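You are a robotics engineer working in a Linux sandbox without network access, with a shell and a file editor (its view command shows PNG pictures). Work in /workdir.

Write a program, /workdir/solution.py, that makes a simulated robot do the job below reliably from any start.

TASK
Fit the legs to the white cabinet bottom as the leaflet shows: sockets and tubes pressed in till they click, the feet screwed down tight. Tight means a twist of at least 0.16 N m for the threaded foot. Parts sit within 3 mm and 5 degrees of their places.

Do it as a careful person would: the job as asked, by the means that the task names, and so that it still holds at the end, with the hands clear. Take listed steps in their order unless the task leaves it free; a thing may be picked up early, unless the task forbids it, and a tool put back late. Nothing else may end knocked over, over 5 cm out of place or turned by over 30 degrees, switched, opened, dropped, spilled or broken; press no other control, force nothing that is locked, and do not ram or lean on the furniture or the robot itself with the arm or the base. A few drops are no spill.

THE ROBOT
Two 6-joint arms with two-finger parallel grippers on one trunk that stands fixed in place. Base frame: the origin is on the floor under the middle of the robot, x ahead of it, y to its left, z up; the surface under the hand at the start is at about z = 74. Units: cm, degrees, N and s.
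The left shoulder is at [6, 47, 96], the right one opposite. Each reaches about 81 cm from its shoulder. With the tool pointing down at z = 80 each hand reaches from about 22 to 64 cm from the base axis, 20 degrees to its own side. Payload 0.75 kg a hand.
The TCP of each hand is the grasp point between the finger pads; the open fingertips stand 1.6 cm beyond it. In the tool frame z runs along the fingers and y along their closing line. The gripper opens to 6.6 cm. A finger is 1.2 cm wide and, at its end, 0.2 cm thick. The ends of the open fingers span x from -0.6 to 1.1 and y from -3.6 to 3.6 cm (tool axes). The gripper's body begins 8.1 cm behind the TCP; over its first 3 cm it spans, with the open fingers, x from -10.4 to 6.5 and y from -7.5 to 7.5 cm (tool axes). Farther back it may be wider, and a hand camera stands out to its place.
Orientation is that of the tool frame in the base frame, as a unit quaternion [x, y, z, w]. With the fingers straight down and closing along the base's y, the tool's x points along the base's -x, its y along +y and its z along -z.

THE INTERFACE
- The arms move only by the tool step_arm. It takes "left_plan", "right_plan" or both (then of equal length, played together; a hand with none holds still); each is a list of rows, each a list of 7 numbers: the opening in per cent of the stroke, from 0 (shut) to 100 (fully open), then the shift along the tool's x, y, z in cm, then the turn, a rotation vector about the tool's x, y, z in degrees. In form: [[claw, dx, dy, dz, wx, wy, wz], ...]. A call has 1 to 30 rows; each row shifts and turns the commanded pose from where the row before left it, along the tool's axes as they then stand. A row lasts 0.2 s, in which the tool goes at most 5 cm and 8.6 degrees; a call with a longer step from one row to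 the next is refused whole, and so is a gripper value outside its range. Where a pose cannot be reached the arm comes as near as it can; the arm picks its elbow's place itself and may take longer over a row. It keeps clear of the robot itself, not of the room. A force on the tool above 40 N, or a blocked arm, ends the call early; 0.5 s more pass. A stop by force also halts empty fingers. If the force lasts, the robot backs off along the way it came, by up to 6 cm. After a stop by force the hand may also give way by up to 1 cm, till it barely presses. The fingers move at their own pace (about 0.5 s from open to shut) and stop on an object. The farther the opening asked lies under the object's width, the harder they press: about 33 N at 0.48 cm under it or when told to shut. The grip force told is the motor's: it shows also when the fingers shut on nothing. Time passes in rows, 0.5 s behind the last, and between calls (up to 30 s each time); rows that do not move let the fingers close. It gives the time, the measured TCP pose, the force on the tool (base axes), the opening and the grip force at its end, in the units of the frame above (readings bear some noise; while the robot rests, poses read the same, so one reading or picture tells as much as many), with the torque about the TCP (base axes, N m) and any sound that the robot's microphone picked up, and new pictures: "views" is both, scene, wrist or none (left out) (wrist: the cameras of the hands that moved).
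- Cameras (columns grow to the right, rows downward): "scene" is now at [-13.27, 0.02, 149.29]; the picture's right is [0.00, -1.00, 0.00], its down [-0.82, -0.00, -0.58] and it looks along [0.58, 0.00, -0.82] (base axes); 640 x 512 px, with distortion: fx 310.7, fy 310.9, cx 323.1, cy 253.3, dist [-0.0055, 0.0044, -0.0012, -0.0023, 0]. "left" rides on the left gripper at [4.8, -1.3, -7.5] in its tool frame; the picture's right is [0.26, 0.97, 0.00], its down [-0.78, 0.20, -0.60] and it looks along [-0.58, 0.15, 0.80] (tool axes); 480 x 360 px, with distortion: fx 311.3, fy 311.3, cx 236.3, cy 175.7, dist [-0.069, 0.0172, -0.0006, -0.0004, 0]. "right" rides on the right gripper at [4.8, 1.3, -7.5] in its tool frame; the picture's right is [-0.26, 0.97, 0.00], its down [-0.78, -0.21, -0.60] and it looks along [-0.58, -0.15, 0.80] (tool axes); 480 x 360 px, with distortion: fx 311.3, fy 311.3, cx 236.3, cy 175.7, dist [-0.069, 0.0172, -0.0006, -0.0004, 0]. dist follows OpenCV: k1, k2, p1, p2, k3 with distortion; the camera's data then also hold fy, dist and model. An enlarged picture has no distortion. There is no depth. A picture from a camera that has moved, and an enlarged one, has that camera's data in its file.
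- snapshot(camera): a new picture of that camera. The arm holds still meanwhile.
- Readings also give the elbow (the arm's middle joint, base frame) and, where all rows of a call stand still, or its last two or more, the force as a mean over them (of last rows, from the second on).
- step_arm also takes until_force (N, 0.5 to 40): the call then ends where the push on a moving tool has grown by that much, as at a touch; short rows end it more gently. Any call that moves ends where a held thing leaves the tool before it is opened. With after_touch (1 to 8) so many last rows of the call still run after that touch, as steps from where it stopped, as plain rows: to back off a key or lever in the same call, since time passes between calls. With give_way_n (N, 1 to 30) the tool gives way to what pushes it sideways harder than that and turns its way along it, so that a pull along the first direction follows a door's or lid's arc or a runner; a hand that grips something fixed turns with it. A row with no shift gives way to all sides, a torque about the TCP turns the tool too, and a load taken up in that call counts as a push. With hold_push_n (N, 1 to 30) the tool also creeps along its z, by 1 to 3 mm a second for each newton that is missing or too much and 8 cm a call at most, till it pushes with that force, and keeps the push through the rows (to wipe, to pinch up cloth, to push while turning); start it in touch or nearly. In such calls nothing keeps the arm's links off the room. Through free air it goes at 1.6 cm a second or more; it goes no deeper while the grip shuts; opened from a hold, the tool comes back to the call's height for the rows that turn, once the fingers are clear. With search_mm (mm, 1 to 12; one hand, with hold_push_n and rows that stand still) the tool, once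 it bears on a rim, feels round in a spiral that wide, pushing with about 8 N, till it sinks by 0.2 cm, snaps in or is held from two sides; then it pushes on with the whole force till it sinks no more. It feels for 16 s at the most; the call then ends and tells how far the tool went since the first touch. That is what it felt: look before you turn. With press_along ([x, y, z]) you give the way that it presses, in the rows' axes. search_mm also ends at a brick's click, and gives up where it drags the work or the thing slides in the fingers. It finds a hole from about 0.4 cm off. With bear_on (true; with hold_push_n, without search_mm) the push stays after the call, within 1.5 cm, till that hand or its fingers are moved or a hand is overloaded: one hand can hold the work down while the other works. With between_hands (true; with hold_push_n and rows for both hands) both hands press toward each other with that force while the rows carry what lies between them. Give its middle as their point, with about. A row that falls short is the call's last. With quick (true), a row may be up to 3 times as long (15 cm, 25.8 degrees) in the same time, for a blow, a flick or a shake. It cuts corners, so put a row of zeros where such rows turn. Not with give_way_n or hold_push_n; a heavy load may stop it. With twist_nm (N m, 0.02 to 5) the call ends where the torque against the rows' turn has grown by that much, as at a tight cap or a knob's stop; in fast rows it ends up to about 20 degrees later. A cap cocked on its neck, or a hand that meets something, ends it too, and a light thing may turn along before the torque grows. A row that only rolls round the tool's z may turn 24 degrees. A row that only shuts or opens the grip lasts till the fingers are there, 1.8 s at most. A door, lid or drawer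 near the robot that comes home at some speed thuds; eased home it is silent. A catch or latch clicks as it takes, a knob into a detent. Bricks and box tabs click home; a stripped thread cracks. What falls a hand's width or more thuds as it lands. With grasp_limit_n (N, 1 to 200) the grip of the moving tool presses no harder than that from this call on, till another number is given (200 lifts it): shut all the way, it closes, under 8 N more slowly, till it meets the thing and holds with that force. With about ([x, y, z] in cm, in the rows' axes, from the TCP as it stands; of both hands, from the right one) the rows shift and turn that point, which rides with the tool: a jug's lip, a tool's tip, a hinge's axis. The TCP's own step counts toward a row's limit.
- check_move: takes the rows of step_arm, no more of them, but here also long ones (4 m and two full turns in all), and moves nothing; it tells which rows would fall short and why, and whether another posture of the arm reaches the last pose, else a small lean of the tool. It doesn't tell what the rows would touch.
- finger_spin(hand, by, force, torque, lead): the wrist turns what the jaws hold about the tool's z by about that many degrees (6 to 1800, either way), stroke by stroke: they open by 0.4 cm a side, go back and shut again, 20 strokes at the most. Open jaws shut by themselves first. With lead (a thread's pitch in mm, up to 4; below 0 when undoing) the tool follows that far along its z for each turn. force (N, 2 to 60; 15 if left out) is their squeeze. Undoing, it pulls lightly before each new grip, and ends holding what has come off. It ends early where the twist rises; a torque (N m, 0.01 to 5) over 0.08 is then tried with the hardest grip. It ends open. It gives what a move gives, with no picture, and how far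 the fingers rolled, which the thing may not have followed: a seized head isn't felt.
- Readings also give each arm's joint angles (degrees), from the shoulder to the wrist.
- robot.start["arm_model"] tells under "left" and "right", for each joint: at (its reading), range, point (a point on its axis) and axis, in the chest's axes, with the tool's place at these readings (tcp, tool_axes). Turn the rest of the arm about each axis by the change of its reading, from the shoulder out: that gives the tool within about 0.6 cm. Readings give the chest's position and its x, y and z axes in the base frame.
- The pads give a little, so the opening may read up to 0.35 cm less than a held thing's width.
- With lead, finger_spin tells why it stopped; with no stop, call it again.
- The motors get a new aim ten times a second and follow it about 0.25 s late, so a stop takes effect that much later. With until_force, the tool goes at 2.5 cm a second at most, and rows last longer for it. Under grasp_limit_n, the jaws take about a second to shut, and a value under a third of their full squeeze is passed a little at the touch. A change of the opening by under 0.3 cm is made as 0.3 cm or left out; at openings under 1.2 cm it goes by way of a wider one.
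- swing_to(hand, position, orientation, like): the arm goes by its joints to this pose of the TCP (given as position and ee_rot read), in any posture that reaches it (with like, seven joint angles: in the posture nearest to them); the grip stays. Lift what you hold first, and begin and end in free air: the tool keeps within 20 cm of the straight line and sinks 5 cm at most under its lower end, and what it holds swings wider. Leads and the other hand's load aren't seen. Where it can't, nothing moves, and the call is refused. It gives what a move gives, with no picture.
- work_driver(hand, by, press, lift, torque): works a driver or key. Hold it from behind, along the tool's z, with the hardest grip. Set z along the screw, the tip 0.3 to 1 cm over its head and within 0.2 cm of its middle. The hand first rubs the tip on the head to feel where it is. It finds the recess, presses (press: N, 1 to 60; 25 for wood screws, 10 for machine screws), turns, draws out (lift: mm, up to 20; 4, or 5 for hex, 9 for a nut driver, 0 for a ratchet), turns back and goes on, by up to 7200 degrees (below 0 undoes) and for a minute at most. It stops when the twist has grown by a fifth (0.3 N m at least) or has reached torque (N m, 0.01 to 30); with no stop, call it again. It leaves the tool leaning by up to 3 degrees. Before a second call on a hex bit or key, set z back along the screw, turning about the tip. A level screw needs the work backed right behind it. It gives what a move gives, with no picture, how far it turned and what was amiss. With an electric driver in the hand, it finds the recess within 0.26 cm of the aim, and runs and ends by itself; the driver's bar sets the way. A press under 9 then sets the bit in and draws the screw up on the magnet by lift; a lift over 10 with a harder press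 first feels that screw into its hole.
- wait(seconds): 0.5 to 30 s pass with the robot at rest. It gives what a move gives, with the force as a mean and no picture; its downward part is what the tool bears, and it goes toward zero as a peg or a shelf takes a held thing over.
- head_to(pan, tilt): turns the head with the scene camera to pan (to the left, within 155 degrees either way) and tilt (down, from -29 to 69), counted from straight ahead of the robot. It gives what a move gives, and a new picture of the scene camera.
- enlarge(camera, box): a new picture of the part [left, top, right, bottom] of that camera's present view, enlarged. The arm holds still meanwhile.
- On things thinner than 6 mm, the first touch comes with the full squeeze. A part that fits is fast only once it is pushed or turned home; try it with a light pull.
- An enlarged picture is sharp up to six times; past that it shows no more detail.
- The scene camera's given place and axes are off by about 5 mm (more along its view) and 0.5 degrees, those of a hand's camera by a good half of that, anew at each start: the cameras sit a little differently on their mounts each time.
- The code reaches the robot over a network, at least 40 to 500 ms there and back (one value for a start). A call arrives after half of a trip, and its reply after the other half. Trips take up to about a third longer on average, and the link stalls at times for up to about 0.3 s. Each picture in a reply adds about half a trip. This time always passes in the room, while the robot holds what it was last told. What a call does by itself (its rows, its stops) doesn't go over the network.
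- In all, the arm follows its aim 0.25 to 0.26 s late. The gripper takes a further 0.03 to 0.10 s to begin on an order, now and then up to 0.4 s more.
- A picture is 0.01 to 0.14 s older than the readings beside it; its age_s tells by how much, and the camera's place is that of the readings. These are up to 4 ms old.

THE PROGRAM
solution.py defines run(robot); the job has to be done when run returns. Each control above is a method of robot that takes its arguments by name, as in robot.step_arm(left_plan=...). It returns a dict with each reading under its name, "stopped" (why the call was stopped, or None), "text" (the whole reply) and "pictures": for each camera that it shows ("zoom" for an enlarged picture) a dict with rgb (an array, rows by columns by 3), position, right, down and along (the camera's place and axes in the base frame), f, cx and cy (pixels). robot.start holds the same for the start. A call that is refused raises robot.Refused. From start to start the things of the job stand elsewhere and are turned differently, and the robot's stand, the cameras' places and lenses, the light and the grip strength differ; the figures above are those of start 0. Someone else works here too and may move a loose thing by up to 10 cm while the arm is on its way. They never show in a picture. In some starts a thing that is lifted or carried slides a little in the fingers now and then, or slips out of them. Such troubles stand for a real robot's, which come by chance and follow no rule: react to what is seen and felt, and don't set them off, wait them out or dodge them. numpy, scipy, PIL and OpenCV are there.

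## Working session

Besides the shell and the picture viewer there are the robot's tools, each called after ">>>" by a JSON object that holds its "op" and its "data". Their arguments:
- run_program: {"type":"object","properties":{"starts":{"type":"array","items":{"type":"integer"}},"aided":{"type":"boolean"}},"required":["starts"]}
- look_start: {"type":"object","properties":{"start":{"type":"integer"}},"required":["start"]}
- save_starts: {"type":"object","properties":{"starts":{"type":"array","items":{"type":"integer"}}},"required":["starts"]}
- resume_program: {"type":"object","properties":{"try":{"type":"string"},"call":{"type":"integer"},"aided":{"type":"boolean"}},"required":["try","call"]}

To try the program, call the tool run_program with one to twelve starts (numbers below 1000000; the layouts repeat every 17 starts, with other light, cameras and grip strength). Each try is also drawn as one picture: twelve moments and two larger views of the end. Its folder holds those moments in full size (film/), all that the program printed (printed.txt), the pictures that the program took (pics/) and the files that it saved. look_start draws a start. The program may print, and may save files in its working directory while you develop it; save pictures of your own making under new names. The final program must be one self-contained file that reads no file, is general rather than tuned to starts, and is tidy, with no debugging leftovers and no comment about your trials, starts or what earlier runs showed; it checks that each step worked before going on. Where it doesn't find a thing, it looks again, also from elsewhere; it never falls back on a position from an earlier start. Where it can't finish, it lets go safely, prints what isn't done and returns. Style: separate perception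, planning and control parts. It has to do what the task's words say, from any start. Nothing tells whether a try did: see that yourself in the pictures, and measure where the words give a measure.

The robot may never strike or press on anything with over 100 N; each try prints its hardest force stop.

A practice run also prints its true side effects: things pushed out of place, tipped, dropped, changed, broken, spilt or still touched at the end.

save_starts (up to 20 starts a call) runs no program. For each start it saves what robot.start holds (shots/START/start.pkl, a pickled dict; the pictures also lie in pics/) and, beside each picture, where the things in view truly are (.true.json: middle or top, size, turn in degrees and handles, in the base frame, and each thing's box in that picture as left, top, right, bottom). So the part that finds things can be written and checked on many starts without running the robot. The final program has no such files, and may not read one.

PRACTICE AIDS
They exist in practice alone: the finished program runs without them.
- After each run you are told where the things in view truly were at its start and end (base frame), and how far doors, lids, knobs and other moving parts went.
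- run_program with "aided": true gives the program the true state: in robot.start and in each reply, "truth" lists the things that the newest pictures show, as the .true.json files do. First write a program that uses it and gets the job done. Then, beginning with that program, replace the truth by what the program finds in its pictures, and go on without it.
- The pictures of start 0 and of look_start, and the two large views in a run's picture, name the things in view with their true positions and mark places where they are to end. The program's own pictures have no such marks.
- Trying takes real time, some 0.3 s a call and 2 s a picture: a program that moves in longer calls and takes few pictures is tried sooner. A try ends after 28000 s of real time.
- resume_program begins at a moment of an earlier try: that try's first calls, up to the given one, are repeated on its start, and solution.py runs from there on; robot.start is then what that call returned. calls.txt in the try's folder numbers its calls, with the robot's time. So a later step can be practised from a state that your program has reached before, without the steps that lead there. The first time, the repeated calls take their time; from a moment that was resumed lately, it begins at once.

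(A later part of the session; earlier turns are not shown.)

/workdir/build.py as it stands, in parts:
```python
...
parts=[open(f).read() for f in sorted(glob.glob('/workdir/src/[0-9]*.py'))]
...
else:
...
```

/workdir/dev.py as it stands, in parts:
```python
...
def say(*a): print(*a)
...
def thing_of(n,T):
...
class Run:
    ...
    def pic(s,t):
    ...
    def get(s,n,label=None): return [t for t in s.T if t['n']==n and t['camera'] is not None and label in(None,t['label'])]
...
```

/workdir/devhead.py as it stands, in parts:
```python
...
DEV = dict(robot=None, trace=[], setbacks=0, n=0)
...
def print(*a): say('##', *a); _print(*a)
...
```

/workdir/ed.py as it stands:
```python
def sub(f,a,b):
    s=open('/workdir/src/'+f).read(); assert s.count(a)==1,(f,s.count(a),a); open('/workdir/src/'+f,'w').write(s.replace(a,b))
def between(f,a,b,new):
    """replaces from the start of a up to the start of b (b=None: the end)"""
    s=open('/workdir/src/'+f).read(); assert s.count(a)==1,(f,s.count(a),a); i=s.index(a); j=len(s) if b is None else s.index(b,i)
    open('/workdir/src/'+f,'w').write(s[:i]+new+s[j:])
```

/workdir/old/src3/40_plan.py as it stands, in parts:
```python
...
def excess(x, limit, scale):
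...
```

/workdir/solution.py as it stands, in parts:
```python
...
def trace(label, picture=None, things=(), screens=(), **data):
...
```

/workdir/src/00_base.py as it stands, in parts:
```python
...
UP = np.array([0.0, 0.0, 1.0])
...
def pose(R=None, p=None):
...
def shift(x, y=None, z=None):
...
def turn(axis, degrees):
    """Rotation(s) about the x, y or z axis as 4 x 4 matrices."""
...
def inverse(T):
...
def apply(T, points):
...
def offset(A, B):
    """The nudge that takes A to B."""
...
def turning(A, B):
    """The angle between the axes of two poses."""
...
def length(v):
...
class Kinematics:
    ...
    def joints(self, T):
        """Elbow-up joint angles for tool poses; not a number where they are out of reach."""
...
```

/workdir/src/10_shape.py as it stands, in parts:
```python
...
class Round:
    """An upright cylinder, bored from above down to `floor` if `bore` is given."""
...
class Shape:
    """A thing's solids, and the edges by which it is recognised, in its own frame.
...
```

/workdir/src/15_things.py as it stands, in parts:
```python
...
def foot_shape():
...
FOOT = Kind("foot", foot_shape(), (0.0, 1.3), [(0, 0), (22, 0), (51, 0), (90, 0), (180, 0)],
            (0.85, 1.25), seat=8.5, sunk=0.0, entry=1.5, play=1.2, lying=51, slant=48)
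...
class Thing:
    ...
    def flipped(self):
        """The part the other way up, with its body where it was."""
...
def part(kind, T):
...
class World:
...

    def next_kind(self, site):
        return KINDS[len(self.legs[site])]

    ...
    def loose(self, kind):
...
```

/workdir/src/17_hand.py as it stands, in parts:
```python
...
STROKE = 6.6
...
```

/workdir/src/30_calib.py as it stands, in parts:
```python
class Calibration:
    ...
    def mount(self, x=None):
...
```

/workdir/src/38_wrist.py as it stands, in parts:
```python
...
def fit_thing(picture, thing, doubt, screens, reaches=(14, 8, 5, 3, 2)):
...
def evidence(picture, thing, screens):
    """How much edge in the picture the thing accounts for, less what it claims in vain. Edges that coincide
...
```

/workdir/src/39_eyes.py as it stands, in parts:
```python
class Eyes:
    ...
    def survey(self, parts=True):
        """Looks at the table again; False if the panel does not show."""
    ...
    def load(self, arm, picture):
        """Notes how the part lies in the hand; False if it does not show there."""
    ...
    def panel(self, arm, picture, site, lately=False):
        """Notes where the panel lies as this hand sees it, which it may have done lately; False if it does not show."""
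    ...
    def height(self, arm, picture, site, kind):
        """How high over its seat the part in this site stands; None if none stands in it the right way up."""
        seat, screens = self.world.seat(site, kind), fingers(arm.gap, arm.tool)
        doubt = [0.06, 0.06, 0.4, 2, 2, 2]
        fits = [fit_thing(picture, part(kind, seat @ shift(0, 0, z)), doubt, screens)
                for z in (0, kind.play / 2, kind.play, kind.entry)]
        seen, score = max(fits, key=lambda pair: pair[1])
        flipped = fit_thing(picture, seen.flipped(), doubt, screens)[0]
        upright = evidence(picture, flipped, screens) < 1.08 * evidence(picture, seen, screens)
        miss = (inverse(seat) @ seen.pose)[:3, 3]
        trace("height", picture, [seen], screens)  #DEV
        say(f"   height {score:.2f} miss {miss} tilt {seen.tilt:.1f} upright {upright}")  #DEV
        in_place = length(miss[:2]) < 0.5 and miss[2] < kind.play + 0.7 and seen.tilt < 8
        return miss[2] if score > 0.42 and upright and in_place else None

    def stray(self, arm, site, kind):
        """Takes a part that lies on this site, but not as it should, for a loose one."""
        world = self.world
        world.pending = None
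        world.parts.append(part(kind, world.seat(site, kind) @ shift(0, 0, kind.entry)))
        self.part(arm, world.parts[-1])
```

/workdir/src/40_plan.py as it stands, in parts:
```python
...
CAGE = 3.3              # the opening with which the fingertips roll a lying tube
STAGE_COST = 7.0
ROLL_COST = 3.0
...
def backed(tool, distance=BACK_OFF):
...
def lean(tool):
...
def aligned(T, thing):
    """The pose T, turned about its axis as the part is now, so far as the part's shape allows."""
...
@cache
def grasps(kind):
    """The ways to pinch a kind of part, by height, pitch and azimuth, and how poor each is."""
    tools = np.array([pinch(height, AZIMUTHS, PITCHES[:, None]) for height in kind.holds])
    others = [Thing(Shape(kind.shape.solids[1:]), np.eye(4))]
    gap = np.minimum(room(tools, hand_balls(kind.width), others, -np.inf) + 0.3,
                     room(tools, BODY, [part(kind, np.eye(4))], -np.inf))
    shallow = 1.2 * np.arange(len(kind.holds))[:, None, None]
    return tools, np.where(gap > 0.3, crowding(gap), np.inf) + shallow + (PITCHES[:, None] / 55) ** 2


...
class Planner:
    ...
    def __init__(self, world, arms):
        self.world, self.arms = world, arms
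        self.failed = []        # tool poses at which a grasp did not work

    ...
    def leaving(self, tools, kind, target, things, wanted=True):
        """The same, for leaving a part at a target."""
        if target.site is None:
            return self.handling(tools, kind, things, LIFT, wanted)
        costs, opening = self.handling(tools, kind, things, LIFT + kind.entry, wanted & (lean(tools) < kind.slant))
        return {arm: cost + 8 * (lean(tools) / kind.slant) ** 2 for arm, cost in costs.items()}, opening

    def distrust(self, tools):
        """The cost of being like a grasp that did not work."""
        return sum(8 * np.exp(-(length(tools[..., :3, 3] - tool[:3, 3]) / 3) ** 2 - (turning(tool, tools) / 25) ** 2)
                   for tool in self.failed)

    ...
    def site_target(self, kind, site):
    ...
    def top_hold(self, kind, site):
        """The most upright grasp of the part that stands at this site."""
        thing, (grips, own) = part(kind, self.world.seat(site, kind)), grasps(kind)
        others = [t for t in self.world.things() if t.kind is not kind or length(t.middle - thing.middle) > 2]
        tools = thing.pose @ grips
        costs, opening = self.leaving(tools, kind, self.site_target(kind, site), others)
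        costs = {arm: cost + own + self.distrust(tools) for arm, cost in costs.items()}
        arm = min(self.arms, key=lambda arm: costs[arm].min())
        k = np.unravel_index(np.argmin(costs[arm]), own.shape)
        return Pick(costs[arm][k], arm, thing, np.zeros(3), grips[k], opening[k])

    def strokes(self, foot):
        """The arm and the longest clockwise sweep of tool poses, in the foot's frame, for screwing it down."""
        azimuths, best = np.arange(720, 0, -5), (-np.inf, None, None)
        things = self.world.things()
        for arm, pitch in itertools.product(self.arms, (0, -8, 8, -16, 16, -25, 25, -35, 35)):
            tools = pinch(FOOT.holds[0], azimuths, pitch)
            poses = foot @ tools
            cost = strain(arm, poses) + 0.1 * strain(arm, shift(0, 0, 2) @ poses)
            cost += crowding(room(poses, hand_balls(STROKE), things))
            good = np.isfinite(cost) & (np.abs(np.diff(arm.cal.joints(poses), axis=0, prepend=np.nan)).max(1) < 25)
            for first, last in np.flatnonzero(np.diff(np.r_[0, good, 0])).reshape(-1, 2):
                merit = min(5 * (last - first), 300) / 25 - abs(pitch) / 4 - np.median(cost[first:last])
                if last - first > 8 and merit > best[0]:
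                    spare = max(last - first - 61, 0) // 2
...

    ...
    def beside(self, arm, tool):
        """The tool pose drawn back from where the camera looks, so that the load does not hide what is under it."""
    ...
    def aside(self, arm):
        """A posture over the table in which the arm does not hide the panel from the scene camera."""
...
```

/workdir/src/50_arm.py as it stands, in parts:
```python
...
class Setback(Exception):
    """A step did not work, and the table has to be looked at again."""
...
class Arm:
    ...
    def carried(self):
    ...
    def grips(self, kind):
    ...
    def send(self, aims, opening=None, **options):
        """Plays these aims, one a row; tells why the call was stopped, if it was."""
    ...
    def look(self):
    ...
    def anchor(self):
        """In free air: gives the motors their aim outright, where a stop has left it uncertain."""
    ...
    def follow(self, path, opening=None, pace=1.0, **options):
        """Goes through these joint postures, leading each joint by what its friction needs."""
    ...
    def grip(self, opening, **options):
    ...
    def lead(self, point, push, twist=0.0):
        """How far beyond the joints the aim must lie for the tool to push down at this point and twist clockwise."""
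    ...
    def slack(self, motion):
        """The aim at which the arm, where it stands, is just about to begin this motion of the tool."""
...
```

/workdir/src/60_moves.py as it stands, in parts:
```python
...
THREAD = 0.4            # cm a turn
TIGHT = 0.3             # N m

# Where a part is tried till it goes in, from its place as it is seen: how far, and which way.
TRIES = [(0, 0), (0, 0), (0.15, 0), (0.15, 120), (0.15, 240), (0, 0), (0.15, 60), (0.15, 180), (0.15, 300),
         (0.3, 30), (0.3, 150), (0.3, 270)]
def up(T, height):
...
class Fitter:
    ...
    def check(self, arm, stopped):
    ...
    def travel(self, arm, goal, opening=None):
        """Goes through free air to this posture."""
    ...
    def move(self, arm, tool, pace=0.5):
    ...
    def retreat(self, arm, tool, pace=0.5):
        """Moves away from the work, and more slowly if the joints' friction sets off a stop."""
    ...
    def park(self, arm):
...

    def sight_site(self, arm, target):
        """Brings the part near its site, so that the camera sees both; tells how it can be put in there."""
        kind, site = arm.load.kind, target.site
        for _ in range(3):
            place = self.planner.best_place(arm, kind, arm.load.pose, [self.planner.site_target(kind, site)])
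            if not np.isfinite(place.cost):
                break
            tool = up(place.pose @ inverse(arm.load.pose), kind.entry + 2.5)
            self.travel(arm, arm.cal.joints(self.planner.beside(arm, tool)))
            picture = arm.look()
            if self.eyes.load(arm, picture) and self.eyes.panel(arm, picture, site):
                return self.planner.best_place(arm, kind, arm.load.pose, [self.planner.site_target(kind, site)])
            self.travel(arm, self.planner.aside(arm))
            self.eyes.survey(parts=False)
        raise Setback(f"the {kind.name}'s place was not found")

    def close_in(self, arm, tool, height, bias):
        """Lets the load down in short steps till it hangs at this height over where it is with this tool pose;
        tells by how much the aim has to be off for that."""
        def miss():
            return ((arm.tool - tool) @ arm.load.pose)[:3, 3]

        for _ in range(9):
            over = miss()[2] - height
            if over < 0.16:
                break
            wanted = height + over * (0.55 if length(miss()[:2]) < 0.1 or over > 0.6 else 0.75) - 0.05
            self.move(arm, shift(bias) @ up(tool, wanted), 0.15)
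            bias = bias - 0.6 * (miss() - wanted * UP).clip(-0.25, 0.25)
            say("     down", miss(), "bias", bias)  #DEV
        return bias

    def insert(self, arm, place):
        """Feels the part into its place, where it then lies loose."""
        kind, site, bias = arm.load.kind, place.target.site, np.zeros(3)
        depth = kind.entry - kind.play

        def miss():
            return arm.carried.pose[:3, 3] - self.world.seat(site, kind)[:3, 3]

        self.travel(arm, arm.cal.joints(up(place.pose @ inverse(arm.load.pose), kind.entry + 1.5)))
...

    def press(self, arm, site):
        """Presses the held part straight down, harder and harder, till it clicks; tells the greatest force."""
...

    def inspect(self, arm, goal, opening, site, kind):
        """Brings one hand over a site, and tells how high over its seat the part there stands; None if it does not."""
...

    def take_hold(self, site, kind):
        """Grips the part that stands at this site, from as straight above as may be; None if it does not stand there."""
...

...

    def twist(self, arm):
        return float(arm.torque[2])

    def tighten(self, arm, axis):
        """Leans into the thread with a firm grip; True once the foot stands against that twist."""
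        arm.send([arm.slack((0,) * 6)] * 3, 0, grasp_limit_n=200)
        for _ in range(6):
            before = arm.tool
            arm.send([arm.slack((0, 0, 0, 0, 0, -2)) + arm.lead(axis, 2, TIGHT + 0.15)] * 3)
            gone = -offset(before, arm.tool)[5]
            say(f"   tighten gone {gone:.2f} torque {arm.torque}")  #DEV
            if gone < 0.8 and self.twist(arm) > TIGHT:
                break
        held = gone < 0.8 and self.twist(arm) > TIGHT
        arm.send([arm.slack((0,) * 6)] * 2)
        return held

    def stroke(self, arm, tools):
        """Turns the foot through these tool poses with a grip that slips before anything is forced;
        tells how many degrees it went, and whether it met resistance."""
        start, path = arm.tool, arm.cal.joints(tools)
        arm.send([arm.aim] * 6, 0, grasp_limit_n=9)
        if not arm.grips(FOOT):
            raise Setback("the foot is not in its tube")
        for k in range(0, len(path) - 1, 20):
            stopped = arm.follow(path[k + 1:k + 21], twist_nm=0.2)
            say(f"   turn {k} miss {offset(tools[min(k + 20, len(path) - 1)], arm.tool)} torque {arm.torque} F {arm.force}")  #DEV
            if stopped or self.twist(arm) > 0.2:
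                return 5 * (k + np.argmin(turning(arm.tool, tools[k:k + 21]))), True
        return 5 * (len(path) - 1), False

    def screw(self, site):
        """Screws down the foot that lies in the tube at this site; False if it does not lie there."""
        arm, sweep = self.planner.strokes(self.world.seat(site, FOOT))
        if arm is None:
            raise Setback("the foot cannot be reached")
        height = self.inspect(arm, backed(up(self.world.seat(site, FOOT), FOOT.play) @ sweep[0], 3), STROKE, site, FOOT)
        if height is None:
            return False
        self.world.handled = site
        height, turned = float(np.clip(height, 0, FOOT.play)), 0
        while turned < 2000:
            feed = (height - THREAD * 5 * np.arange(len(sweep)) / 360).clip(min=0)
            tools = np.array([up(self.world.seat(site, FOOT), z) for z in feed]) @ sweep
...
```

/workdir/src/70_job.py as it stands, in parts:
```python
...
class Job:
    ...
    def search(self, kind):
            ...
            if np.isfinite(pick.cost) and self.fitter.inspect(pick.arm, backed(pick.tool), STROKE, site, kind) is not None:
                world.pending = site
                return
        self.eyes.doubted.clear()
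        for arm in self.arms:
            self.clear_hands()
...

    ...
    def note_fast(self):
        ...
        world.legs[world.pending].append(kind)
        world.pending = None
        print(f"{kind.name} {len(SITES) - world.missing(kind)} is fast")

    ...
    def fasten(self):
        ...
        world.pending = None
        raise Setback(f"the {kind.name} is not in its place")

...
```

```bash
cd /workdir && python3 - <<'E'
from ed import *
between('15_things.py','def foot_shape(','@dataclass(eq=False)\nclass Kind','''def foot_shape():
    rings = ((1.5, 2.37), (1.35, 2.5), (0.14, 2.5), (0, 2.36), (0, 1.36), (-1.5, 1.18))
    return Shape([Round(2.5, 0.14, 1.35), Round(2.36, 0, 1.5), Round(1.36, -1.3, 0), Round(1.18, -1.5, 0)], [],
                 [(0, 0, z, r) for z, r in rings], [(0, 0, 2.5, 0.14, 1.35), (0, 0, 1.36, -1.3, 0)])


''')
E
python3 t3.py 20 21 22 | grep -v "^ok "; python3 - <<'E'
from dev import *
R=Run('22:17'); ims=[]
t=R.get(646,'height')[0]; th0=thing_of(*t['things'][0])
for n,lab in ((646,'height'),(653,'panel'),(627,'part'),(632,'held')):
    t=R.get(n,lab)[0]; p=R.pic(t); scr=[thing_of(*b) for b in t['screens'][:2]]
    th=th0 if n>640 else thing_of(*t['things'][0])
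    th,s=fit_thing(p,th,[0.3,0.3,0.4,2,2,2],scr)
    fl,s2=fit_thing(p,th.flipped(),[0.3,0.3,0.4,4,4,2],scr)
    print(n,s,s2,evidence(p,th,scr),evidence(p,fl,scr),fl.middle,fl.tilt)
for d in sorted(glob.glob('runs/022_*')):
    R=Run(d)
    for t in R.T:
        if t['label']=='height' and t['things'][0][0]=='foot':
            th0=thing_of(*t['things'][0]); p=R.pic(t); scr=[thing_of(*b) for b in t['screens']]
            th,s=fit_thing(p,th0,[0.06,0.06,0.4,2,2,2],scr)
            fl=fit_thing(p,th.flipped(),[0.06,0.06,0.4,2,2,2],scr)[0]
            print(d[-2:],t['n'],f"{s:.2f} {evidence(p,fl,scr)/evidence(p,th,scr):.2f} dz {th.pose[2,3]-th0.pose[2,3]:.2f}",end=' | ')
E
time python3 t.py $(seq 17 33) | tail -22
```

```text
BAD 020_start1 574 foot true [56.5, -49.0, 75.5] 0 | exp 2 | old [-0.26 -0.13  0.51] 5 | new [-0.42 -0.18  0.4 ] 15 s 0.65 flip 10 t 0.7
BAD 020_start6 364 tube true [64.5, 21.5, 78.9] 0 | exp 0 | old [-0.16  0.6  -0.06] 0 | new [-0.05  0.16 -0.03] 7 s 0.62 flip 7 t 0.4
BAD 022_start17 627 foot true [47.2, 4.1, 77.6] 173 | exp 6 | old [ 0.46  0.22 -1.34] 6 | new [0.35 0.21 0.13] 179 s 0.57 flip 175 t 0.8
BAD 022_start18 562 foot true [56.5, -49.0, 75.5] 0 | exp 0 | old [-0.13 -0.1   0.36] 16 | new [-0.13 -0.16  0.36] 15 s 0.64 flip 3 t 0.6
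146 bad 4 old bad 20
646 0.6680516791255374 0.6601805263260225 40.020242913173085 51.013548682650764 [51.2   9.48 85.82] 178.42369194985483
653 0.3905808136101843 0.6117780758122272 14.304728345988652 60.16261696533016 [50.94  9.25 85.84] 178.08477336400577
627 0.6466374990887602 0.5894222133984413 25.775734620691175 29.69653048012178 [47.53  4.29 77.64] 175.05334269977197
632 0.6331223539226476 0.5769688995250575 37.630598214368604 48.36391183136624 [47.63  4.13 81.02] 174.1537573117543
17 447 0.74 0.74 dz 0.03 | 17 537 0.68 0.54 dz 0.00 | 17 593 0.70 0.72 dz 0.01 | 17 619 0.19 1.54 dz 0.01 | 17 646 0.67 1.28 dz -0.08 | 17 754 0.30 -12.51 dz -0.00 | 18 588 0.68 0.81 dz 0.01 | 18 626 0.66 0.64 dz 0.01 | 18 659 0.67 0.67 dz 0.03 | 18 700 0.68 0.66 dz -0.02 | 18 729 0.64 0.69 dz 0.01 | 18 770 0.65 0.60 dz -0.01 | 18 824 0.68 0.68 dz -0.00 | 18 865 0.60 0.41 dz -0.03 | 19 461 0.68 0.64 dz 0.02 | 19 520 0.70 0.76 dz 0.02 | 19 547 0.68 0.75 dz 0.01 | 19 588 0.66 0.63 dz -0.04 | 19 641 0.69 0.74 dz 0.01 | 19 682 0.68 0.68 dz -0.00 | 19 750 0.71 0.74 dz 0.02 | 19 791 0.67 0.69 dz -0.00 | 20 458 0.67 0.73 dz 0.02 | 20 508 0.71 0.74 dz 0.01 | 20 567 0.68 0.71 dz 0.03 | 20 608 0.67 0.68 dz -0.00 | 20 636 0.69 0.76 dz 0.01 | 20 678 0.69 0.71 dz 0.03 | 20 727 0.70 0.70 dz 0.02 | 20 768 0.65 0.59 dz -0.00 | 34 2 [-30.2  60.5  62. ] 12 11.2 min 1.13
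35 2 [-25.   55.6  66.6] 12 10.3 min 0.8
36 2 [-31.   70.   51.2] 12 10.5 min 1.07
37 2 [-24.4  66.1  56.1] 12 13.8 min 1.02
38 2 [-25.5  56.   66.4] 12 12.2 min 0.84
    tube 1.23 [50.38 41.93 75.93] [-12.52  -1.77   0.03] 89 92 leg tube BAD
39 2 [-35.7  60.8  61.7] 12 12.3 min 0.78
40 2 [-34.9  56.3  66.4] 12 17.4 min 0.89
41 2 [-23.9  51.2  70. ] 12 12.5 min 0.78
42 2 [-25.4  61.1  61.1] 12 14.3 min 0.74
43 2 [-24.6  51.2  70. ] 12 13.1 min 0.91
44 2 [-31.   66.1  56. ] 12 14.9 min 0.8
45 2 [-25.1  61.4  60.7] 12 13.4 min 1.0
46 2 [-29.6  51.2  70. ] 12 11.9 min 0.7
47 2 [-24.7  70.   50.9] 12 10.6 min 1.1
    socket 1.44 [50.12 28.31 76.2 ] [ 0.72  0.31 -0.8 ] 6 6 leg socket BAD
48 2 [-24.5  56.7  65.4] 12 10.6 min 0.76
49 2 [-30.1  50.8  70. ] 12 12.3 min 0.96
50 2 [-25.4  66.   56.1] 12 12.0 min 0.85
    foot 0.85 [ 40.32 -37.06  75.97] [-0.58  0.14  0.17] 56 52 threaded foot BAD
real	4m40.253s
user	4m35.706s
sys	0m5.040s
```

```bash
cd /workdir && python3 - <<'E'
from ed import *
sub('40_plan.py','''        return {arm: cost + 8 * (lean(tools) / kind.slant) ** 2 for arm, cost in costs.items()}, opening
''','''        extra = 8 * (lean(tools) / kind.slant) ** 2 + self.distrust(tools)
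        site = target.pose[:3, 3] - (kind.seat + kind.entry) * UP
        return {arm: cost + extra + blindness(arm, tools, site) for arm, cost in costs.items()}, opening
''')
sub('40_plan.py','''@cache
def grasps(kind):''','''def blindness(arm, tools, point):
    """The cost of this point's lying beyond the top of the hand camera's picture."""
    seen = apply(inverse(tools @ arm.cal.mount()), [point])[..., 0, :]
    above = np.degrees(np.arctan2(-seen[..., 1], seen[..., 2]))
    return np.where(above < 46, excess(above, 32, 5), np.inf)


@cache
def grasps(kind):''')
sub('40_plan.py',"costs = {arm: cost + own + self.distrust(tools) for arm, cost in costs.items()}","costs = {arm: cost + own for arm, cost in costs.items()}")
sub('40_plan.py',"# tool poses at which a grasp did not work","# tool poses at which something did not work")
sub('40_plan.py','"""The cost of being like a grasp that did not work."""','"""The cost of being like a tool pose at which something did not work."""')

between('60_moves.py','    def sight_site(','    def press(','''    def sight_site(self, arm, target):
        """Brings the part near its site, so that the camera sees both; tells how it can be put in there."""
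        kind, site = arm.load.kind, target.site

        def best_place():
            return self.planner.best_place(arm, kind, arm.load.pose, [self.planner.site_target(kind, site)])

        for _ in range(3):
            place = best_place()
            if not np.isfinite(place.cost):
                return place
            tool = place.pose @ inverse(arm.load.pose)
            self.travel(arm, arm.cal.joints(self.planner.beside(arm, up(tool, kind.entry + 2.5))))
            picture = arm.look()
            if self.eyes.load(arm, picture) and self.eyes.panel(arm, picture, site):
                return best_place()
            self.travel(arm, self.planner.aside(arm))
            self.eyes.survey(parts=False)
            if length(self.world.seat(site, kind)[:3, 3] - place.pose[:3, 3]) < 1.2:
                self.planner.failed.append(tool)
        raise Setback(f"the {kind.name}'s place was not found")

    def close_in(self, arm, tool, height, bias):
        """Lets the load down in short steps till it hangs at this height over where it is with this tool pose;
        tells by how much the aim has to be off for that, or None if something is in the way."""
        def miss():
            return ((arm.tool - tool) @ arm.load.pose)[:3, 3]

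        for _ in range(9):
            over = miss()[2] - height
            if over < 0.16:
                break
            if over > 0.8 and bias[2] < -0.4:
                return None
            wanted = height + over * (0.55 if length(miss()[:2]) < 0.1 or over > 0.6 else 0.75) - 0.05
            self.move(arm, shift(bias) @ up(tool, wanted), 0.15)
            bias = bias - 0.6 * (miss() - wanted * UP).clip(-0.25, 0.25)
            say("     down", miss(), "bias", bias)  #DEV
        return bias

    def insert(self, arm, place):
        """Feels the part into its place, where it then lies loose."""
        kind, site, bias = arm.load.kind, place.target.site, np.zeros(3)
        depth, tool = kind.entry - kind.play, place.pose @ inverse(arm.load.pose)

        def miss():
            return arm.carried.pose[:3, 3] - self.world.seat(site, kind)[:3, 3]

        self.travel(arm, arm.cal.joints(up(tool, kind.entry + 1.5)))
        self.world.handled = site
        for distance, way in TRIES:
            picture = arm.look()
            self.eyes.load(arm, picture)
            if not self.eyes.panel(arm, picture, site, lately=True):
                raise Setback("the panel is not where it was seen")
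            tool = aligned(self.world.seat(site, kind), arm.carried) @ inverse(arm.load.pose)
            tool = shift(distance * turn("z", way)[:3, 0]) @ tool
            bias = self.close_in(arm, tool, kind.entry, bias * (1, 1, 0))
            if bias is None:
                self.world.pending = site
                self.retreat(arm, up(arm.tool, 2))
                break
            say("   near", miss())  #DEV
            self.move(arm, shift(bias) @ up(tool, kind.entry - min(0.65, depth + 0.25)), 0.12)
            say("   probe", miss(), "F", arm.force)  #DEV
            if miss()[2] < kind.entry - min(0.28, 0.6 * depth):
                if miss()[2] > kind.play + 0.15:
                    self.move(arm, up(arm.tool, kind.play - miss()[2] - 0.1), 0.2)
                say("   in", miss(), "F", arm.force)  #DEV
                return
            self.retreat(arm, up(arm.tool, kind.entry + 1.1 - miss()[2]), 0.3)
            if arm.adrift:
                arm.anchor()
        self.planner.failed.append(tool)
        raise Setback(f"the {kind.name} did not go in")

''')
between('60_moves.py','    def inspect(','    def take_hold(','''    def gauge(self, arm, site, kind, lately=False):
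        """How high over its seat the part stands that the hand sees in this site; None if none stands in it."""
        picture = arm.look()
        if not self.eyes.panel(arm, picture, site, lately):
            raise Setback("the panel is not where it was seen")
        height = self.eyes.height(arm, picture, site, kind)
        if height is None and kind not in self.world.legs[site]:
            self.eyes.stray(arm, site, kind)
        return height

    def inspect(self, arm, goal, opening, site, kind):
        """Brings one hand over a site, and gauges the part there."""
        for other in self.planner.arms:
            if other is not arm:
                self.park(other)
        self.travel(arm, arm.cal.joints(goal), opening)
        return self.gauge(arm, site, kind)

''')
between('60_moves.py','    def twist(',None,'''    def tighten(self, arm, axis):
        """Leans into the thread with a firm grip; True once the foot stands against that twist."""
        arm.send([arm.aim] * 3, 0, grasp_limit_n=200)
        held = False
        for _ in range(4 * arm.grips(FOOT)):
            before = arm.tool
            arm.send([arm.slack((0, 0, -0.05, 0, 0, -2)) + arm.lead(axis, 2, TIGHT + 0.15)] * 3)
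            gone = -offset(before, arm.tool)[5]
            say(f"   tighten gone {gone:.2f} torque {arm.torque} F {arm.force} moved {offset(before, arm.tool)[:3]}")  #DEV
            held = gone < 0.8 and arm.torque[2] > TIGHT
            if held or arm.adrift:
                break
        if not arm.adrift:
            arm.send([arm.slack((0,) * 6)] * 2)
        return held

    def stroke(self, arm, tools, heights):
        """Turns the foot through these tool poses with a grip that slips before anything is forced;
        tells through how many it went, and whether it came to the thread's end."""
        path = arm.cal.joints(tools)
        arm.send([arm.aim] * 6, 0, grasp_limit_n=9)
        if not arm.grips(FOOT):
            return 0, False
        for k in range(0, len(path) - 1, 20):
            low = heights[k:k + 21].min() < DOWN_WITHIN
            stopped = arm.follow(path[k + 1:k + 21], **({"twist_nm": 0.2} if low else {}))
            say(f"   turn {k} miss {offset(tools[min(k + 20, len(path) - 1)], arm.tool)} torque {arm.torque} F {arm.force}")  #DEV
            if stopped or (low and arm.torque[2] > 0.2):
                return k + np.argmin(turning(arm.tool, tools[k:k + 21])), True
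        return len(path) - 1, heights[0] < DOWN_WITHIN

    def screw(self, site):
        """Screws down the foot that lies in the tube at this site; False if it does not lie there."""
        arm, sweep = self.planner.strokes(self.world.seat(site, FOOT))
        if arm is None:
            raise Setback("the foot cannot be reached")
        height = self.inspect(arm, backed(up(self.world.seat(site, FOOT), FOOT.play) @ sweep[0], 3), STROKE, site, FOOT)
        self.world.handled = site
        turned, ended, tight = 0, False, False
        while height is not None and not (tight and height < DOWN_WITHIN) and turned < 2200:
            seat = self.world.seat(site, FOOT)
            heights = (min(height, FOOT.play) - THREAD * SWEEP_STEP * np.arange(len(sweep)) / 360).clip(min=0)
            tools = np.array([up(seat, z) for z in heights]) @ sweep
            self.move(arm, tools[0], 0.3)
            if ended and height < DOWN_WITHIN:
                gone, ended, tight = 0, False, self.tighten(arm, seat[:3, 3])
            else:
                (gone, ended), tight = self.stroke(arm, tools, heights), False
            turned += max(gone * SWEEP_STEP, 40)
            say(f"   stroke {gone * SWEEP_STEP} total {turned}")  #DEV
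            arm.grip(STROKE, grasp_limit_n=200)
            back = up(seat, heights[0] + 0.8) @ sweep[gone::-1]
            self.check(arm, arm.follow(arm.cal.joints(back), pace=1.3))
            if arm.adrift:
                arm.anchor()
            height = self.gauge(arm, site, FOOT, lately=True)
        self.retreat(arm, backed(arm.tool))
        if height is not None and not (tight and height < DOWN_WITHIN):
            raise Setback("the foot does not get tight")
        return height is not None
''')
sub('60_moves.py','''TIGHT = 0.3             # N m
''','''DOWN_WITHIN = 0.2       # a foot that is seen so near to its seat may be at its thread's end
TIGHT = 0.3             # N m
''')
sub('40_plan.py','''STAGE_COST = 7.0''','''SWEEP_STEP = 5          # degrees between the tool poses of a screwing stroke
STAGE_COST = 7.0''')
sub('40_plan.py',"np.arange(720, 0, -5)","np.arange(720, 0, -SWEEP_STEP)")
sub('40_plan.py',"merit = min(5 * (last - first), 300)","merit = min(SWEEP_STEP * (last - first), 300)")
sub('70_job.py','''                world.pending = site
                return
        self.eyes''','''                world.pending = site
            if world.pending or world.loose(kind):
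                return
        self.eyes''')
sub('70_job.py','''        world.pending = None
        raise Setback(f"the {kind.name} is not in its place")''','''        raise Setback(f"the {kind.name} is not in its place")''')
E
python3 build.py dev 10 && time python3 t2.py $(seq 17 33) | tail -40
```

```text
34 3 l0(1>0) drag[-10.   0.   0.] [56, 46, 57, 47] l0(15>0) l7(10>10)Ur0(0>0) l3(16>20) l0(9>10) r0(0>0) l0(0>0) r24(3>2)Lr12(32>60)Ur0(0>0) r8(2>0)Ul1(10>10)[310,0] r0(2>0)[310,0] r4(7>10)[310,0] r2(2>0)[310,0]
35 7 l0(0>0) drag[-9.  0.  8.] [52, 39, 56, 49] l0(0>0) l7(0>0)Ur0(0>0) l8(50>30) R1.2l17(32>60n)Ul0(0>0) R0.8r22(36>60n)Ur0(0>0) r22(15>2)Ll11(32>60)Ul0(0>0) l26(15>13)Ll15(47>45) r2(18>20)[305,0] r2(42>10)[310,0] r2(2>0)[310,0] r2(2>0)[310,0]
36 5 l0(0>0) drag[-10.   4.   0.] [60, 50, 49, 36] l1(9>10) l0(1>0) l1(23>10) l0(9>10) r0(10>10) l24(13>13)Ll12(47>45) r28(22>13n)Ll12(32>60)Ul0(0>0) r6(29>30)[115,8] r1(8>10)[305,0] r11(3>0)Ul2(10>10)[310,0] r15(27>45)Ul2(10>10)[310,0]
37 5 l0(32>0) drag[-6.  0.  0.] [46, 43, 57, 54] l6(21>20) l1(31>0) l8(30>30)Ul0(0>0) r0(0>0) l0(0>0) R1.7l24(36>60n)Ul0(10>10) R1.2r28(3>2n)Lr13(32>60)Ul0(10>10) r1(10>10)[310,0] r8(26>30)[310,0] r2(4>0)[310,0] r10(12>45)[310,0]
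38 4 l0(0>0) drag[-9.  0.  0.] [52, 40, 57, 48] l0(0>0) r2(30>10) l8(29>30) l11(57>30) r16(32>60n)Ur0(0>0) R1.8l18(28>60n)Ul0(10>10) R1.0r26(3>2n)Lr12(32>60)Ur0(0>0) r3(34>20)[305,0] r2(46>10)[310,0] r2(2>0)[310,0] r9(18>30)[310,0]
39 4 l1(32>0) drag[-10.   0.   0.] [60, 49, 62, 50] l2(23>10) l9(23>10)Ur1(10>10) l9(15>30)Ur0(0>0) l2(20>20) r1(10>10) l16(33>60)Ul0(0>0) R0.5r26(35>60n)Ur0(0>0) r10(18>20)Ul2(20>20)[110,16] r1(8>10)[140,16] r3(33>20)[305,0] r2(2>0)[310,0]
40 5 l2(26>10) drag[-6. -3.  8.] [66, 58, 53, 43] l16(23>45)Ur6(20>20) l14(47>45)Ur1(0>0) l18(45>45)Ur0(0>0) r4(29>30) l9(20>20)Ur2(10>10) r24(15>2n)Lr12(47>45) R1.2l26(2>2n)Lr12(47>45) r4(28>30)[55,25] r3(8>10)[185,8] r2(2>0)[300,0] r2(2>0)[305,0]
41 5 l0(0>0) drag[-8. -2.  8.] [48, 35, 58, 48] l1(10>10) l7(24>10)Ur0(0>0) l7(23>10)Ur0(0>0) l1(10>10) R1.0r17(33>60)Ur0(0>0) R1.0r23(35>60n)Ur0(0>0) R0.5l25(36>60n)Ur0(0>0) r1(8>10)[180,8] r2(3>0)[310,0] r5(24>30)[310,0] r10(17>45)[310,0]
42 5 l0(0>0) drag[-10.   0.   0.] [53, 44, 53, 44] l7(30>30) l0(0>0) l1(24>10) r0(0>0) r19(36>60n)Ul0(0>0) R1.5l21(32>60)Ur0(0>0) l23(1>2)Ll12(47>45) r0(2>0)[310,0] r5(9>30)[300,0] r2(4>0)[310,0] r10(20>45)[305,0]
43 5 l0(0>0) drag[-10.   4.   0.] [49, 39, 57, 48] l0(1>0) l7(10>10)Ur0(0>0) l6(41>20) l0(0>0) r0(1>0) r23(15>2n)Ll11(32>60)Ul0(0>0) R1.5l34(27>31)Lr13(47>45) r2(29>20)[310,0] r2(42>10)[310,0] r3(31>20)[310,0] r5(34>20)[310,0]
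44 8 l0(0>0) drag[-8. -2. -8.] [52, 46, 65, 57] l8(30>30) l0(0>0) l1(23>10) r23(3>2)Lr14(47>45) R1.2l27(3>2n)Lr13(32>60)Ul0(10>10) l30(31>28n)Lr12(32>60)Ur0(0>0) r42(27>31n)Ll12(32>60)Ul0(0>0) r6(27>30)[80,25] r8(8>10)Ul1(10>10)[310,0] r2(2>0)[310,0] r7(25>30)[310,0]
45 5 l0(1>0) drag[-10.   0.   0.] [54, 44, 53, 43] r3(41>10) l1(31>0) l2(37>10) l4(30>30) l0(0>0) R2.0r27(2>2)Ll14(32>60)Ul0(10>10) R1.5r29(2>2n)Lr14(32>60)Ul0(0>0) r1(3>0)[310,0] r8(28>30)[300,0] r9(8>45)[310,0] r20(9>60)Ul0(0>0)[305,0]
46 5 l1(5>10) drag[-9.  0.  0.] [50, 38, 62, 53] l3(17>20) l7(23>10)Ur0(0>0) l11(38>45)Ur0(0>0) l2(20>20) R2.0r15(33>60)Ur0(0>0) r17(36>60)Ur0(0>0) R0.5l31(15>2n)Ll13(32>60)Ur0(0>0) r2(18>20)[100,16] r2(2>0)[305,0] r9(21>45)[310,0] r14(25>9)Lr3(32>20)[310,0]
47 2 l0(0>0) drag[-8. -2.  8.] [60, 52, 46, 36] l1(8>10) l0(0>0) l1(31>0) l0(9>10) r0(0>0) r7(0>0)Ul0(0>0) l16(32>60)Ul0(0>0) r2(3>20)[115,8] r0(2>0)[305,0] r11(3>0)Ul1(0>0)[300,0] r9(28>30)[305,0]
48 4 l0(0>0) drag[0. 0. 0.] [58, 46, 63, 52] l3(11>20) l8(16>20)Ur0(0>0) l8(22>30) r9(45>45) l18(36>60n)Ur0(10>10) r18(36>60n)Ur1(10>10) R1.5l28(3>2n)Ll13(32>60)Ur0(0>0) r9(5>45)[80,16] r1(8>10)[310,0] r1(11>10)[310,0] r2(42>10)[310,0]
49 6 l1(10>10) drag[-10.   0.   0.] [51, 39, 62, 53] l5(17>20) l8(22>20)Ur0(0>0) r26(34>60)Ur0(0>0) r2(19>20) r23(15>13)Ll11(32>60)Ul0(0>0) R1.0l29(15>2)Ll14(47>45)Ur0(0>0) l37(30>28n)Lr13(47>45) r2(4>20)[85,16] r0(2>0)[310,0] r2(2>0)[310,0] r3(25>20)[310,0]
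50 3 l0(0>0) drag[-13.   0.   0.] [53, 59, 40, 50] l4(20>20) l5(22>20) l9(14>45)Ul0(0>0) r0(10>10) l0(0>0) R1.7l17(32>60)Ul0(0>0) R1.2r33(23>17n)Lr13(32>60)Ul0(0>0) r1(8>10)[135,8] r9(12>45)[310,0] r2(3>0)[310,0] r6(22>20)[310,0]
real	1m22.227s
user	1m20.335s
sys	0m3.371s
```

```bash
cd /workdir && python3 - <<'E'
from ed import *
between('39_eyes.py','        miss = (inverse(seat) @ seen.pose)[:3, 3]',None,'''        trace("height", picture, [seen], screens)  #DEV
        say(f"   height {score:.2f} miss {(inverse(seat) @ seen.pose)[:3, 3]} tilt {seen.tilt:.1f} upright {upright}")  #DEV
        return seen.pose[2, 3] - seat[2, 3] if score > 0.42 and upright and self.world.in_site(seen, site) else None

    def stray(self, arm, site, kind):
        """Takes a part that lies on this site, but not as it should, for a loose one."""
        world = self.world
        world.pending = None
        world.parts.append(part(kind, world.seat(site, kind) @ shift(0, 0, kind.entry)))
        seen = self.part(arm, world.parts[-1])
        if seen and seen.kind is kind and world.in_site(seen, site):
            world.parts.remove(seen)
            world.pending = site
''')
sub('15_things.py','''    def next_kind(self, site):''','''    def in_site(self, thing, site):
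        """Whether the part stands in this site, fast or not."""
        miss = (inverse(self.seat(site, thing.kind)) @ thing.pose)[:3, 3]
        return length(miss[:2]) < 0.5 and miss[2] < thing.kind.play + 0.7 and thing.tilt < 8

    def next_kind(self, site):''')
E
python3 build.py dev 10; python3 -m pyflakes solution.py 2>&1 | head
```

```text
python3.13: No module named pyflakes
```

>>> {"op": "run_program", "data": {"starts": [23,27,31,32], "aided": true}}

```text
start 23: the program ran to its end; ended at 435 s after 189 calls; force stops 5, the hardest at 40 N; side effects: none; picture: runs/023_start23/film.png
truly, at the start (base frame, cm): drilled cabinet bottom middle [54.4, -9.8, 74.9], turned -4.0 degrees; leg socket middle [58.6, 41.9, 76.3], turned 1.0 degrees; leg socket middle [60.6, 12.3, 75.8], turned 4.0 degrees; leg socket middle [44.4, 38.8, 75.8], turned 1.0 degrees; leg socket middle [67.7, 11.4, 75.8], turned 137.0 degrees; leg tube middle [46.2, 13.3, 75.9], turned -70.0 degrees; leg tube middle [59.8, -48.9, 75.8], turned -9.0 degrees; leg tube middle [64.5, 21.5, 78.9], turned -90.0 degrees; leg tube middle [64.5, -40.5, 78.9], turned -90.0 degrees; threaded foot middle [55.5, -30.9, 76.6], turned -90.0 degrees; threaded foot middle [55.5, -41.1, 76.6], turned -90.0 degrees; threaded foot middle [43.0, -48.6, 75.5], turned 65.0 degrees; threaded foot middle [47.0, -41.1, 76.6], turned -90.0 degrees; foot board middle [56.0, -36.0, 75.3], turned -90.0 degrees
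truly, at the end (base frame, cm): drilled cabinet bottom middle [68.5, -15.9, 74.9], turned 0.0 degrees; leg socket middle [58.6, 41.9, 76.3], turned 1.0 degrees; leg socket middle [60.6, 12.3, 75.8], turned 4.0 degrees; leg socket middle [59.6, -8.0, 76.6], turned 180.0 degrees; leg socket middle [67.7, 11.4, 75.8], turned 137.0 degrees; leg tube middle [46.2, 13.3, 75.9], turned -70.0 degrees; leg tube middle [59.6, -50.9, 75.9], turned -92.0 degrees; leg tube middle [64.5, 21.5, 78.9], turned -90.0 degrees; leg tube middle [64.1, -42.7, 78.9], turned -90.0 degrees; threaded foot middle [55.5, -32.7, 76.6], turned -92.0 degrees; threaded foot middle [55.1, -42.8, 76.6], turned -90.0 degrees; threaded foot middle [43.0, -49.8, 75.5], turned 59.0 degrees; threaded foot middle [46.6, -42.5, 76.6], turned -91.0 degrees; foot board middle [55.8, -37.9, 75.3], turned -92.0 degrees
the panel is not where it was seen
socket 1 is fast
the right arm was stopped: stopped in row 5 (right hand): the force on the tool passed its limit at 40 N (the readings are from after the stop); the commanded pose is now the measured one
the right arm was stopped: stopped in row 6 (right hand): the force on the tool passed its limit at 40 N (the readings are from after the stop); the commanded pose is now the measured one
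the right arm was stopped: stopped in row 6 (right hand): the force on the tool passed its limit at 40 N (the readings are from after the stop); the commanded pose is now the measured one
the right arm was stopped: stopped in row 6 (right hand): the force on the tool passed its limit at 40 N (the readings are from after the stop); the commanded pose is now the measured one
no socket can be brought to its place
no socket can be brought to its place
no socket can be brought to its place
no socket can be brought to its place
no socket can be brought to its place
no socket can be brought to its place
too many setbacks
real 844 sim 405.6

start 27: the program ran to its end; ended at 1816 s after 962 calls; force stops 0; side effects: none; picture: runs/023_start27/film.png
truly, at the start (base frame, cm): drilled cabinet bottom middle [51.3, 5.6, 74.9], turned 15.0 degrees; leg socket middle [59.2, 49.4, 75.8], turned -173.0 degrees; leg socket middle [49.7, 31.1, 77.4], turned -88.0 degrees; leg socket middle [37.8, 44.2, 77.4], turned 53.0 degrees; leg socket middle [41.2, 30.8, 77.4], turned -88.0 degrees; leg tube middle [50.8, 48.6, 75.8], turned -82.0 degrees; leg tube middle [61.8, -15.0, 75.9], turned 82.0 degrees; leg tube middle [61.9, 24.5, 75.8], turned -76.0 degrees; leg tube middle [44.3, -13.0, 75.8], turned 10.0 degrees; threaded foot middle [44.1, -39.9, 75.5], turned -179.0 degrees; threaded foot middle [50.4, -40.1, 75.8], turned 102.0 degrees; threaded foot middle [36.7, -38.3, 75.8], turned 180.0 degrees; threaded foot middle [42.9, -32.1, 76.6], turned -93.0 degrees; foot board middle [52.1, -27.5, 75.3], turned -93.0 degrees; socket board middle [50.0, 36.3, 75.3], turned -88.0 degrees
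truly, at the end (base frame, cm): drilled cabinet bottom middle [49.9, 5.3, 74.9], turned 13.0 degrees; leg socket middle [42.8, -4.3, 76.6], turned 13.0 degrees; leg socket middle [56.9, 14.9, 76.6], turned 13.0 degrees; leg socket middle [60.4, -0.3, 76.6], turned -167.0 degrees; leg socket middle [39.4, 10.9, 76.6], turned -167.0 degrees; leg tube middle [42.8, -4.3, 80.3], turned 85.0 degrees; leg tube middle [39.4, 10.9, 80.3], turned -16.0 degrees; leg tube middle [56.9, 14.9, 80.3], turned -105.0 degrees; leg tube middle [60.4, -0.3, 80.3], turned -63.0 degrees; threaded foot middle [42.8, -4.3, 84.3], turned -119.0 degrees; threaded foot middle [60.4, -0.3, 84.3], turned -117.0 degrees; threaded foot middle [39.4, 10.9, 84.3], turned 89.0 degrees; threaded foot middle [56.9, 14.9, 84.3], turned -153.0 degrees; socket board middle [50.0, 36.2, 75.3], turned -87.0 degrees
socket 1 is fast
socket 2 is fast
socket 3 is fast
socket 4 is fast
tube 1 is fast
tube 2 is fast
tube 3 is fast
tube 4 is fast
the foot is not in its place
the panel is not where it was seen
the panel is not where it was seen
foot 1 is fast
foot 2 is fast
foot 3 is fast
foot 4 is fast
all four legs are fitted
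real 2925 sim 1815.5

start 31: the program ran to its end; ended at 1708 s after 853 calls; force stops 0; side effects: none; picture: runs/023_start31/film.png
truly, at the start (base frame, cm): drilled cabinet bottom middle [46.0, -5.0, 74.9], turned -90.0 degrees; leg socket middle [45.5, 31.1, 77.4], turned -90.0 degrees; leg socket middle [55.5, 12.3, 75.8], turned 162.0 degrees; leg socket middle [30.7, 37.0, 75.8], turned -103.0 degrees; leg socket middle [30.7, 13.4, 75.8], turned -75.0 degrees; leg tube middle [55.5, 38.9, 75.8], turned -14.0 degrees; leg tube middle [36.5, -23.5, 75.8], turned 174.0 degrees; leg tube middle [45.3, 12.8, 75.8], turned 176.0 degrees; leg tube middle [54.5, -40.5, 78.9], turned -90.0 degrees; threaded foot middle [47.3, -23.3, 75.8], turned -156.0 degrees; threaded foot middle [35.2, -49.1, 75.5], turned -90.0 degrees; threaded foot middle [46.7, -48.5, 75.5], turned -56.0 degrees; threaded foot middle [58.1, -48.7, 75.8], turned -134.0 degrees; foot board middle [46.0, -36.0, 75.3], turned -90.0 degrees; socket board middle [46.0, 26.0, 75.3], turned -90.0 degrees
truly, at the end (base frame, cm): drilled cabinet bottom middle [45.3, -4.9, 74.9], turned -91.0 degrees; leg socket middle [37.6, 4.2, 76.6], turned 89.0 degrees; leg socket middle [52.9, -14.0, 76.6], turned -91.0 degrees; leg socket middle [37.3, -13.8, 76.6], turned 89.0 degrees; leg socket middle [53.2, 4.0, 76.6], turned 89.0 degrees; leg tube middle [37.3, -13.8, 80.3], turned 151.0 degrees; leg tube middle [37.6, 4.2, 80.3], turned 135.0 degrees; leg tube middle [52.9, -14.0, 80.3], turned 75.0 degrees; leg tube middle [53.2, 4.0, 80.3], turned 59.0 degrees; threaded foot middle [37.3, -13.8, 84.3], turned -86.0 degrees; threaded foot middle [53.2, 4.0, 84.3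], turned -177.0 degrees; threaded foot middle [52.9, -14.0, 84.3], turned -26.0 degrees; threaded foot middle [37.6, 4.2, 84.3], turned 94.0 degrees; foot board middle [46.0, -36.0, 75.3], turned -90.0 degrees
socket 1 is fast
socket 2 is fast
socket 3 is fast
socket 4 is fast
tube 1 is fast
tube 2 is fast
tube 3 is fast
tube 4 is fast
the foot cannot be put in as it is held
the foot cannot be put in as it is held
foot 1 is fast
foot 2 is fast
foot 3 is fast
foot 4 is fast
all four legs are fitted
real 2761 sim 1707.4

start 32: the program ran to its end; ended at 1356 s after 755 calls; force stops 4, the hardest at 55 N; side effects: none; picture: runs/023_start32/film.png
truly, at the start (base frame, cm): drilled cabinet bottom middle [51.0, -10.0, 74.9], turned -90.0 degrees; leg socket middle [49.0, 35.0, 75.8], turned -157.0 degrees; leg socket middle [50.5, 15.9, 77.4], turned -90.0 degrees; leg socket middle [36.7, 33.8, 75.8], turned 29.0 degrees; leg socket middle [43.9, 6.0, 76.3], turned 1.0 degrees; leg tube middle [60.9, 33.9, 75.8], turned -6.0 degrees; leg tube middle [64.0, -28.7, 75.8], turned 81.0 degrees; leg tube middle [57.5, 8.0, 75.8], turned -68.0 degrees; leg tube middle [59.5, -45.5, 78.9], turned -90.0 degrees; threaded foot middle [56.6, -54.2, 75.5], turned 2.0 degrees; threaded foot middle [50.5, -46.1, 76.6], turned -90.0 degrees; threaded foot middle [51.4, -29.0, 75.8], turned -143.0 degrees; threaded foot middle [35.7, -48.4, 75.8], turned -106.0 degrees; foot board middle [51.0, -41.0, 75.3], turned -90.0 degrees; socket board middle [51.0, 21.0, 75.3], turned -90.0 degrees
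truly, at the end (base frame, cm): drilled cabinet bottom middle [35.1, -21.7, 74.9], turned -156.0 degrees; leg socket middle [46.5, -25.1, 76.7], turned 24.0 degrees; leg socket middle [40.1, -10.9, 76.6], turned -156.0 degrees; leg socket middle [30.1, -32.5, 76.6], turned 24.0 degrees; leg socket middle [23.7, -18.3, 76.6], turned 24.0 degrees; leg tube middle [30.1, -32.5, 80.3], turned 70.0 degrees; leg tube middle [40.1, -10.9, 80.3], turned -140.0 degrees; leg tube middle [23.7, -18.3, 80.3], turned 36.0 degrees; leg tube middle [60.8, -5.8, 76.0], turned 119.0 degrees; threaded foot middle [40.1, -10.9, 84.6], turned -31.0 degrees; threaded foot middle [51.1, -53.7, 76.6], turned -57.0 degrees; threaded foot middle [64.3, -4.1, 76.4], turned 27.0 degrees; threaded foot middle [31.7, -59.1, 75.8], turned 157.0 degrees; foot board middle [48.9, -48.9, 75.3], turned -61.0 degrees; leaflet middle [80.0, -20.1, 87.3], turned -87.0 degrees
socket 1 is fast
socket 2 is fast
socket 3 is fast
socket 4 is fast
tube 1 is fast
tube 2 is fast
tube 3 is fast
tube 4 is fast
foot 1 is fast
the panel is not where it was seen
the foot is not in its place
the foot's place was not found
the right arm was stopped: stopped in row 9 (right hand): the force on the tool passed its limit at 40 N (the readings are from after the stop); the commanded pose is now the measured one
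the right arm was stopped: stopped in row 8 (right hand): the force on the tool passed its limit at 40 N (the readings are from after the stop); the commanded pose is now the measured one
the right arm was stopped: stopped in row 4 (right hand): the force on the tool passed its limit at 48 N (the readings are from after the stop); the commanded pose is now the measured one
the foot slipped out of the right hand
the foot is not where it was seen
the foot is not where it was seen
the panel is not where it was seen
the panel is not where it was seen
too many setbacks
real 2249 sim 1356.3
```

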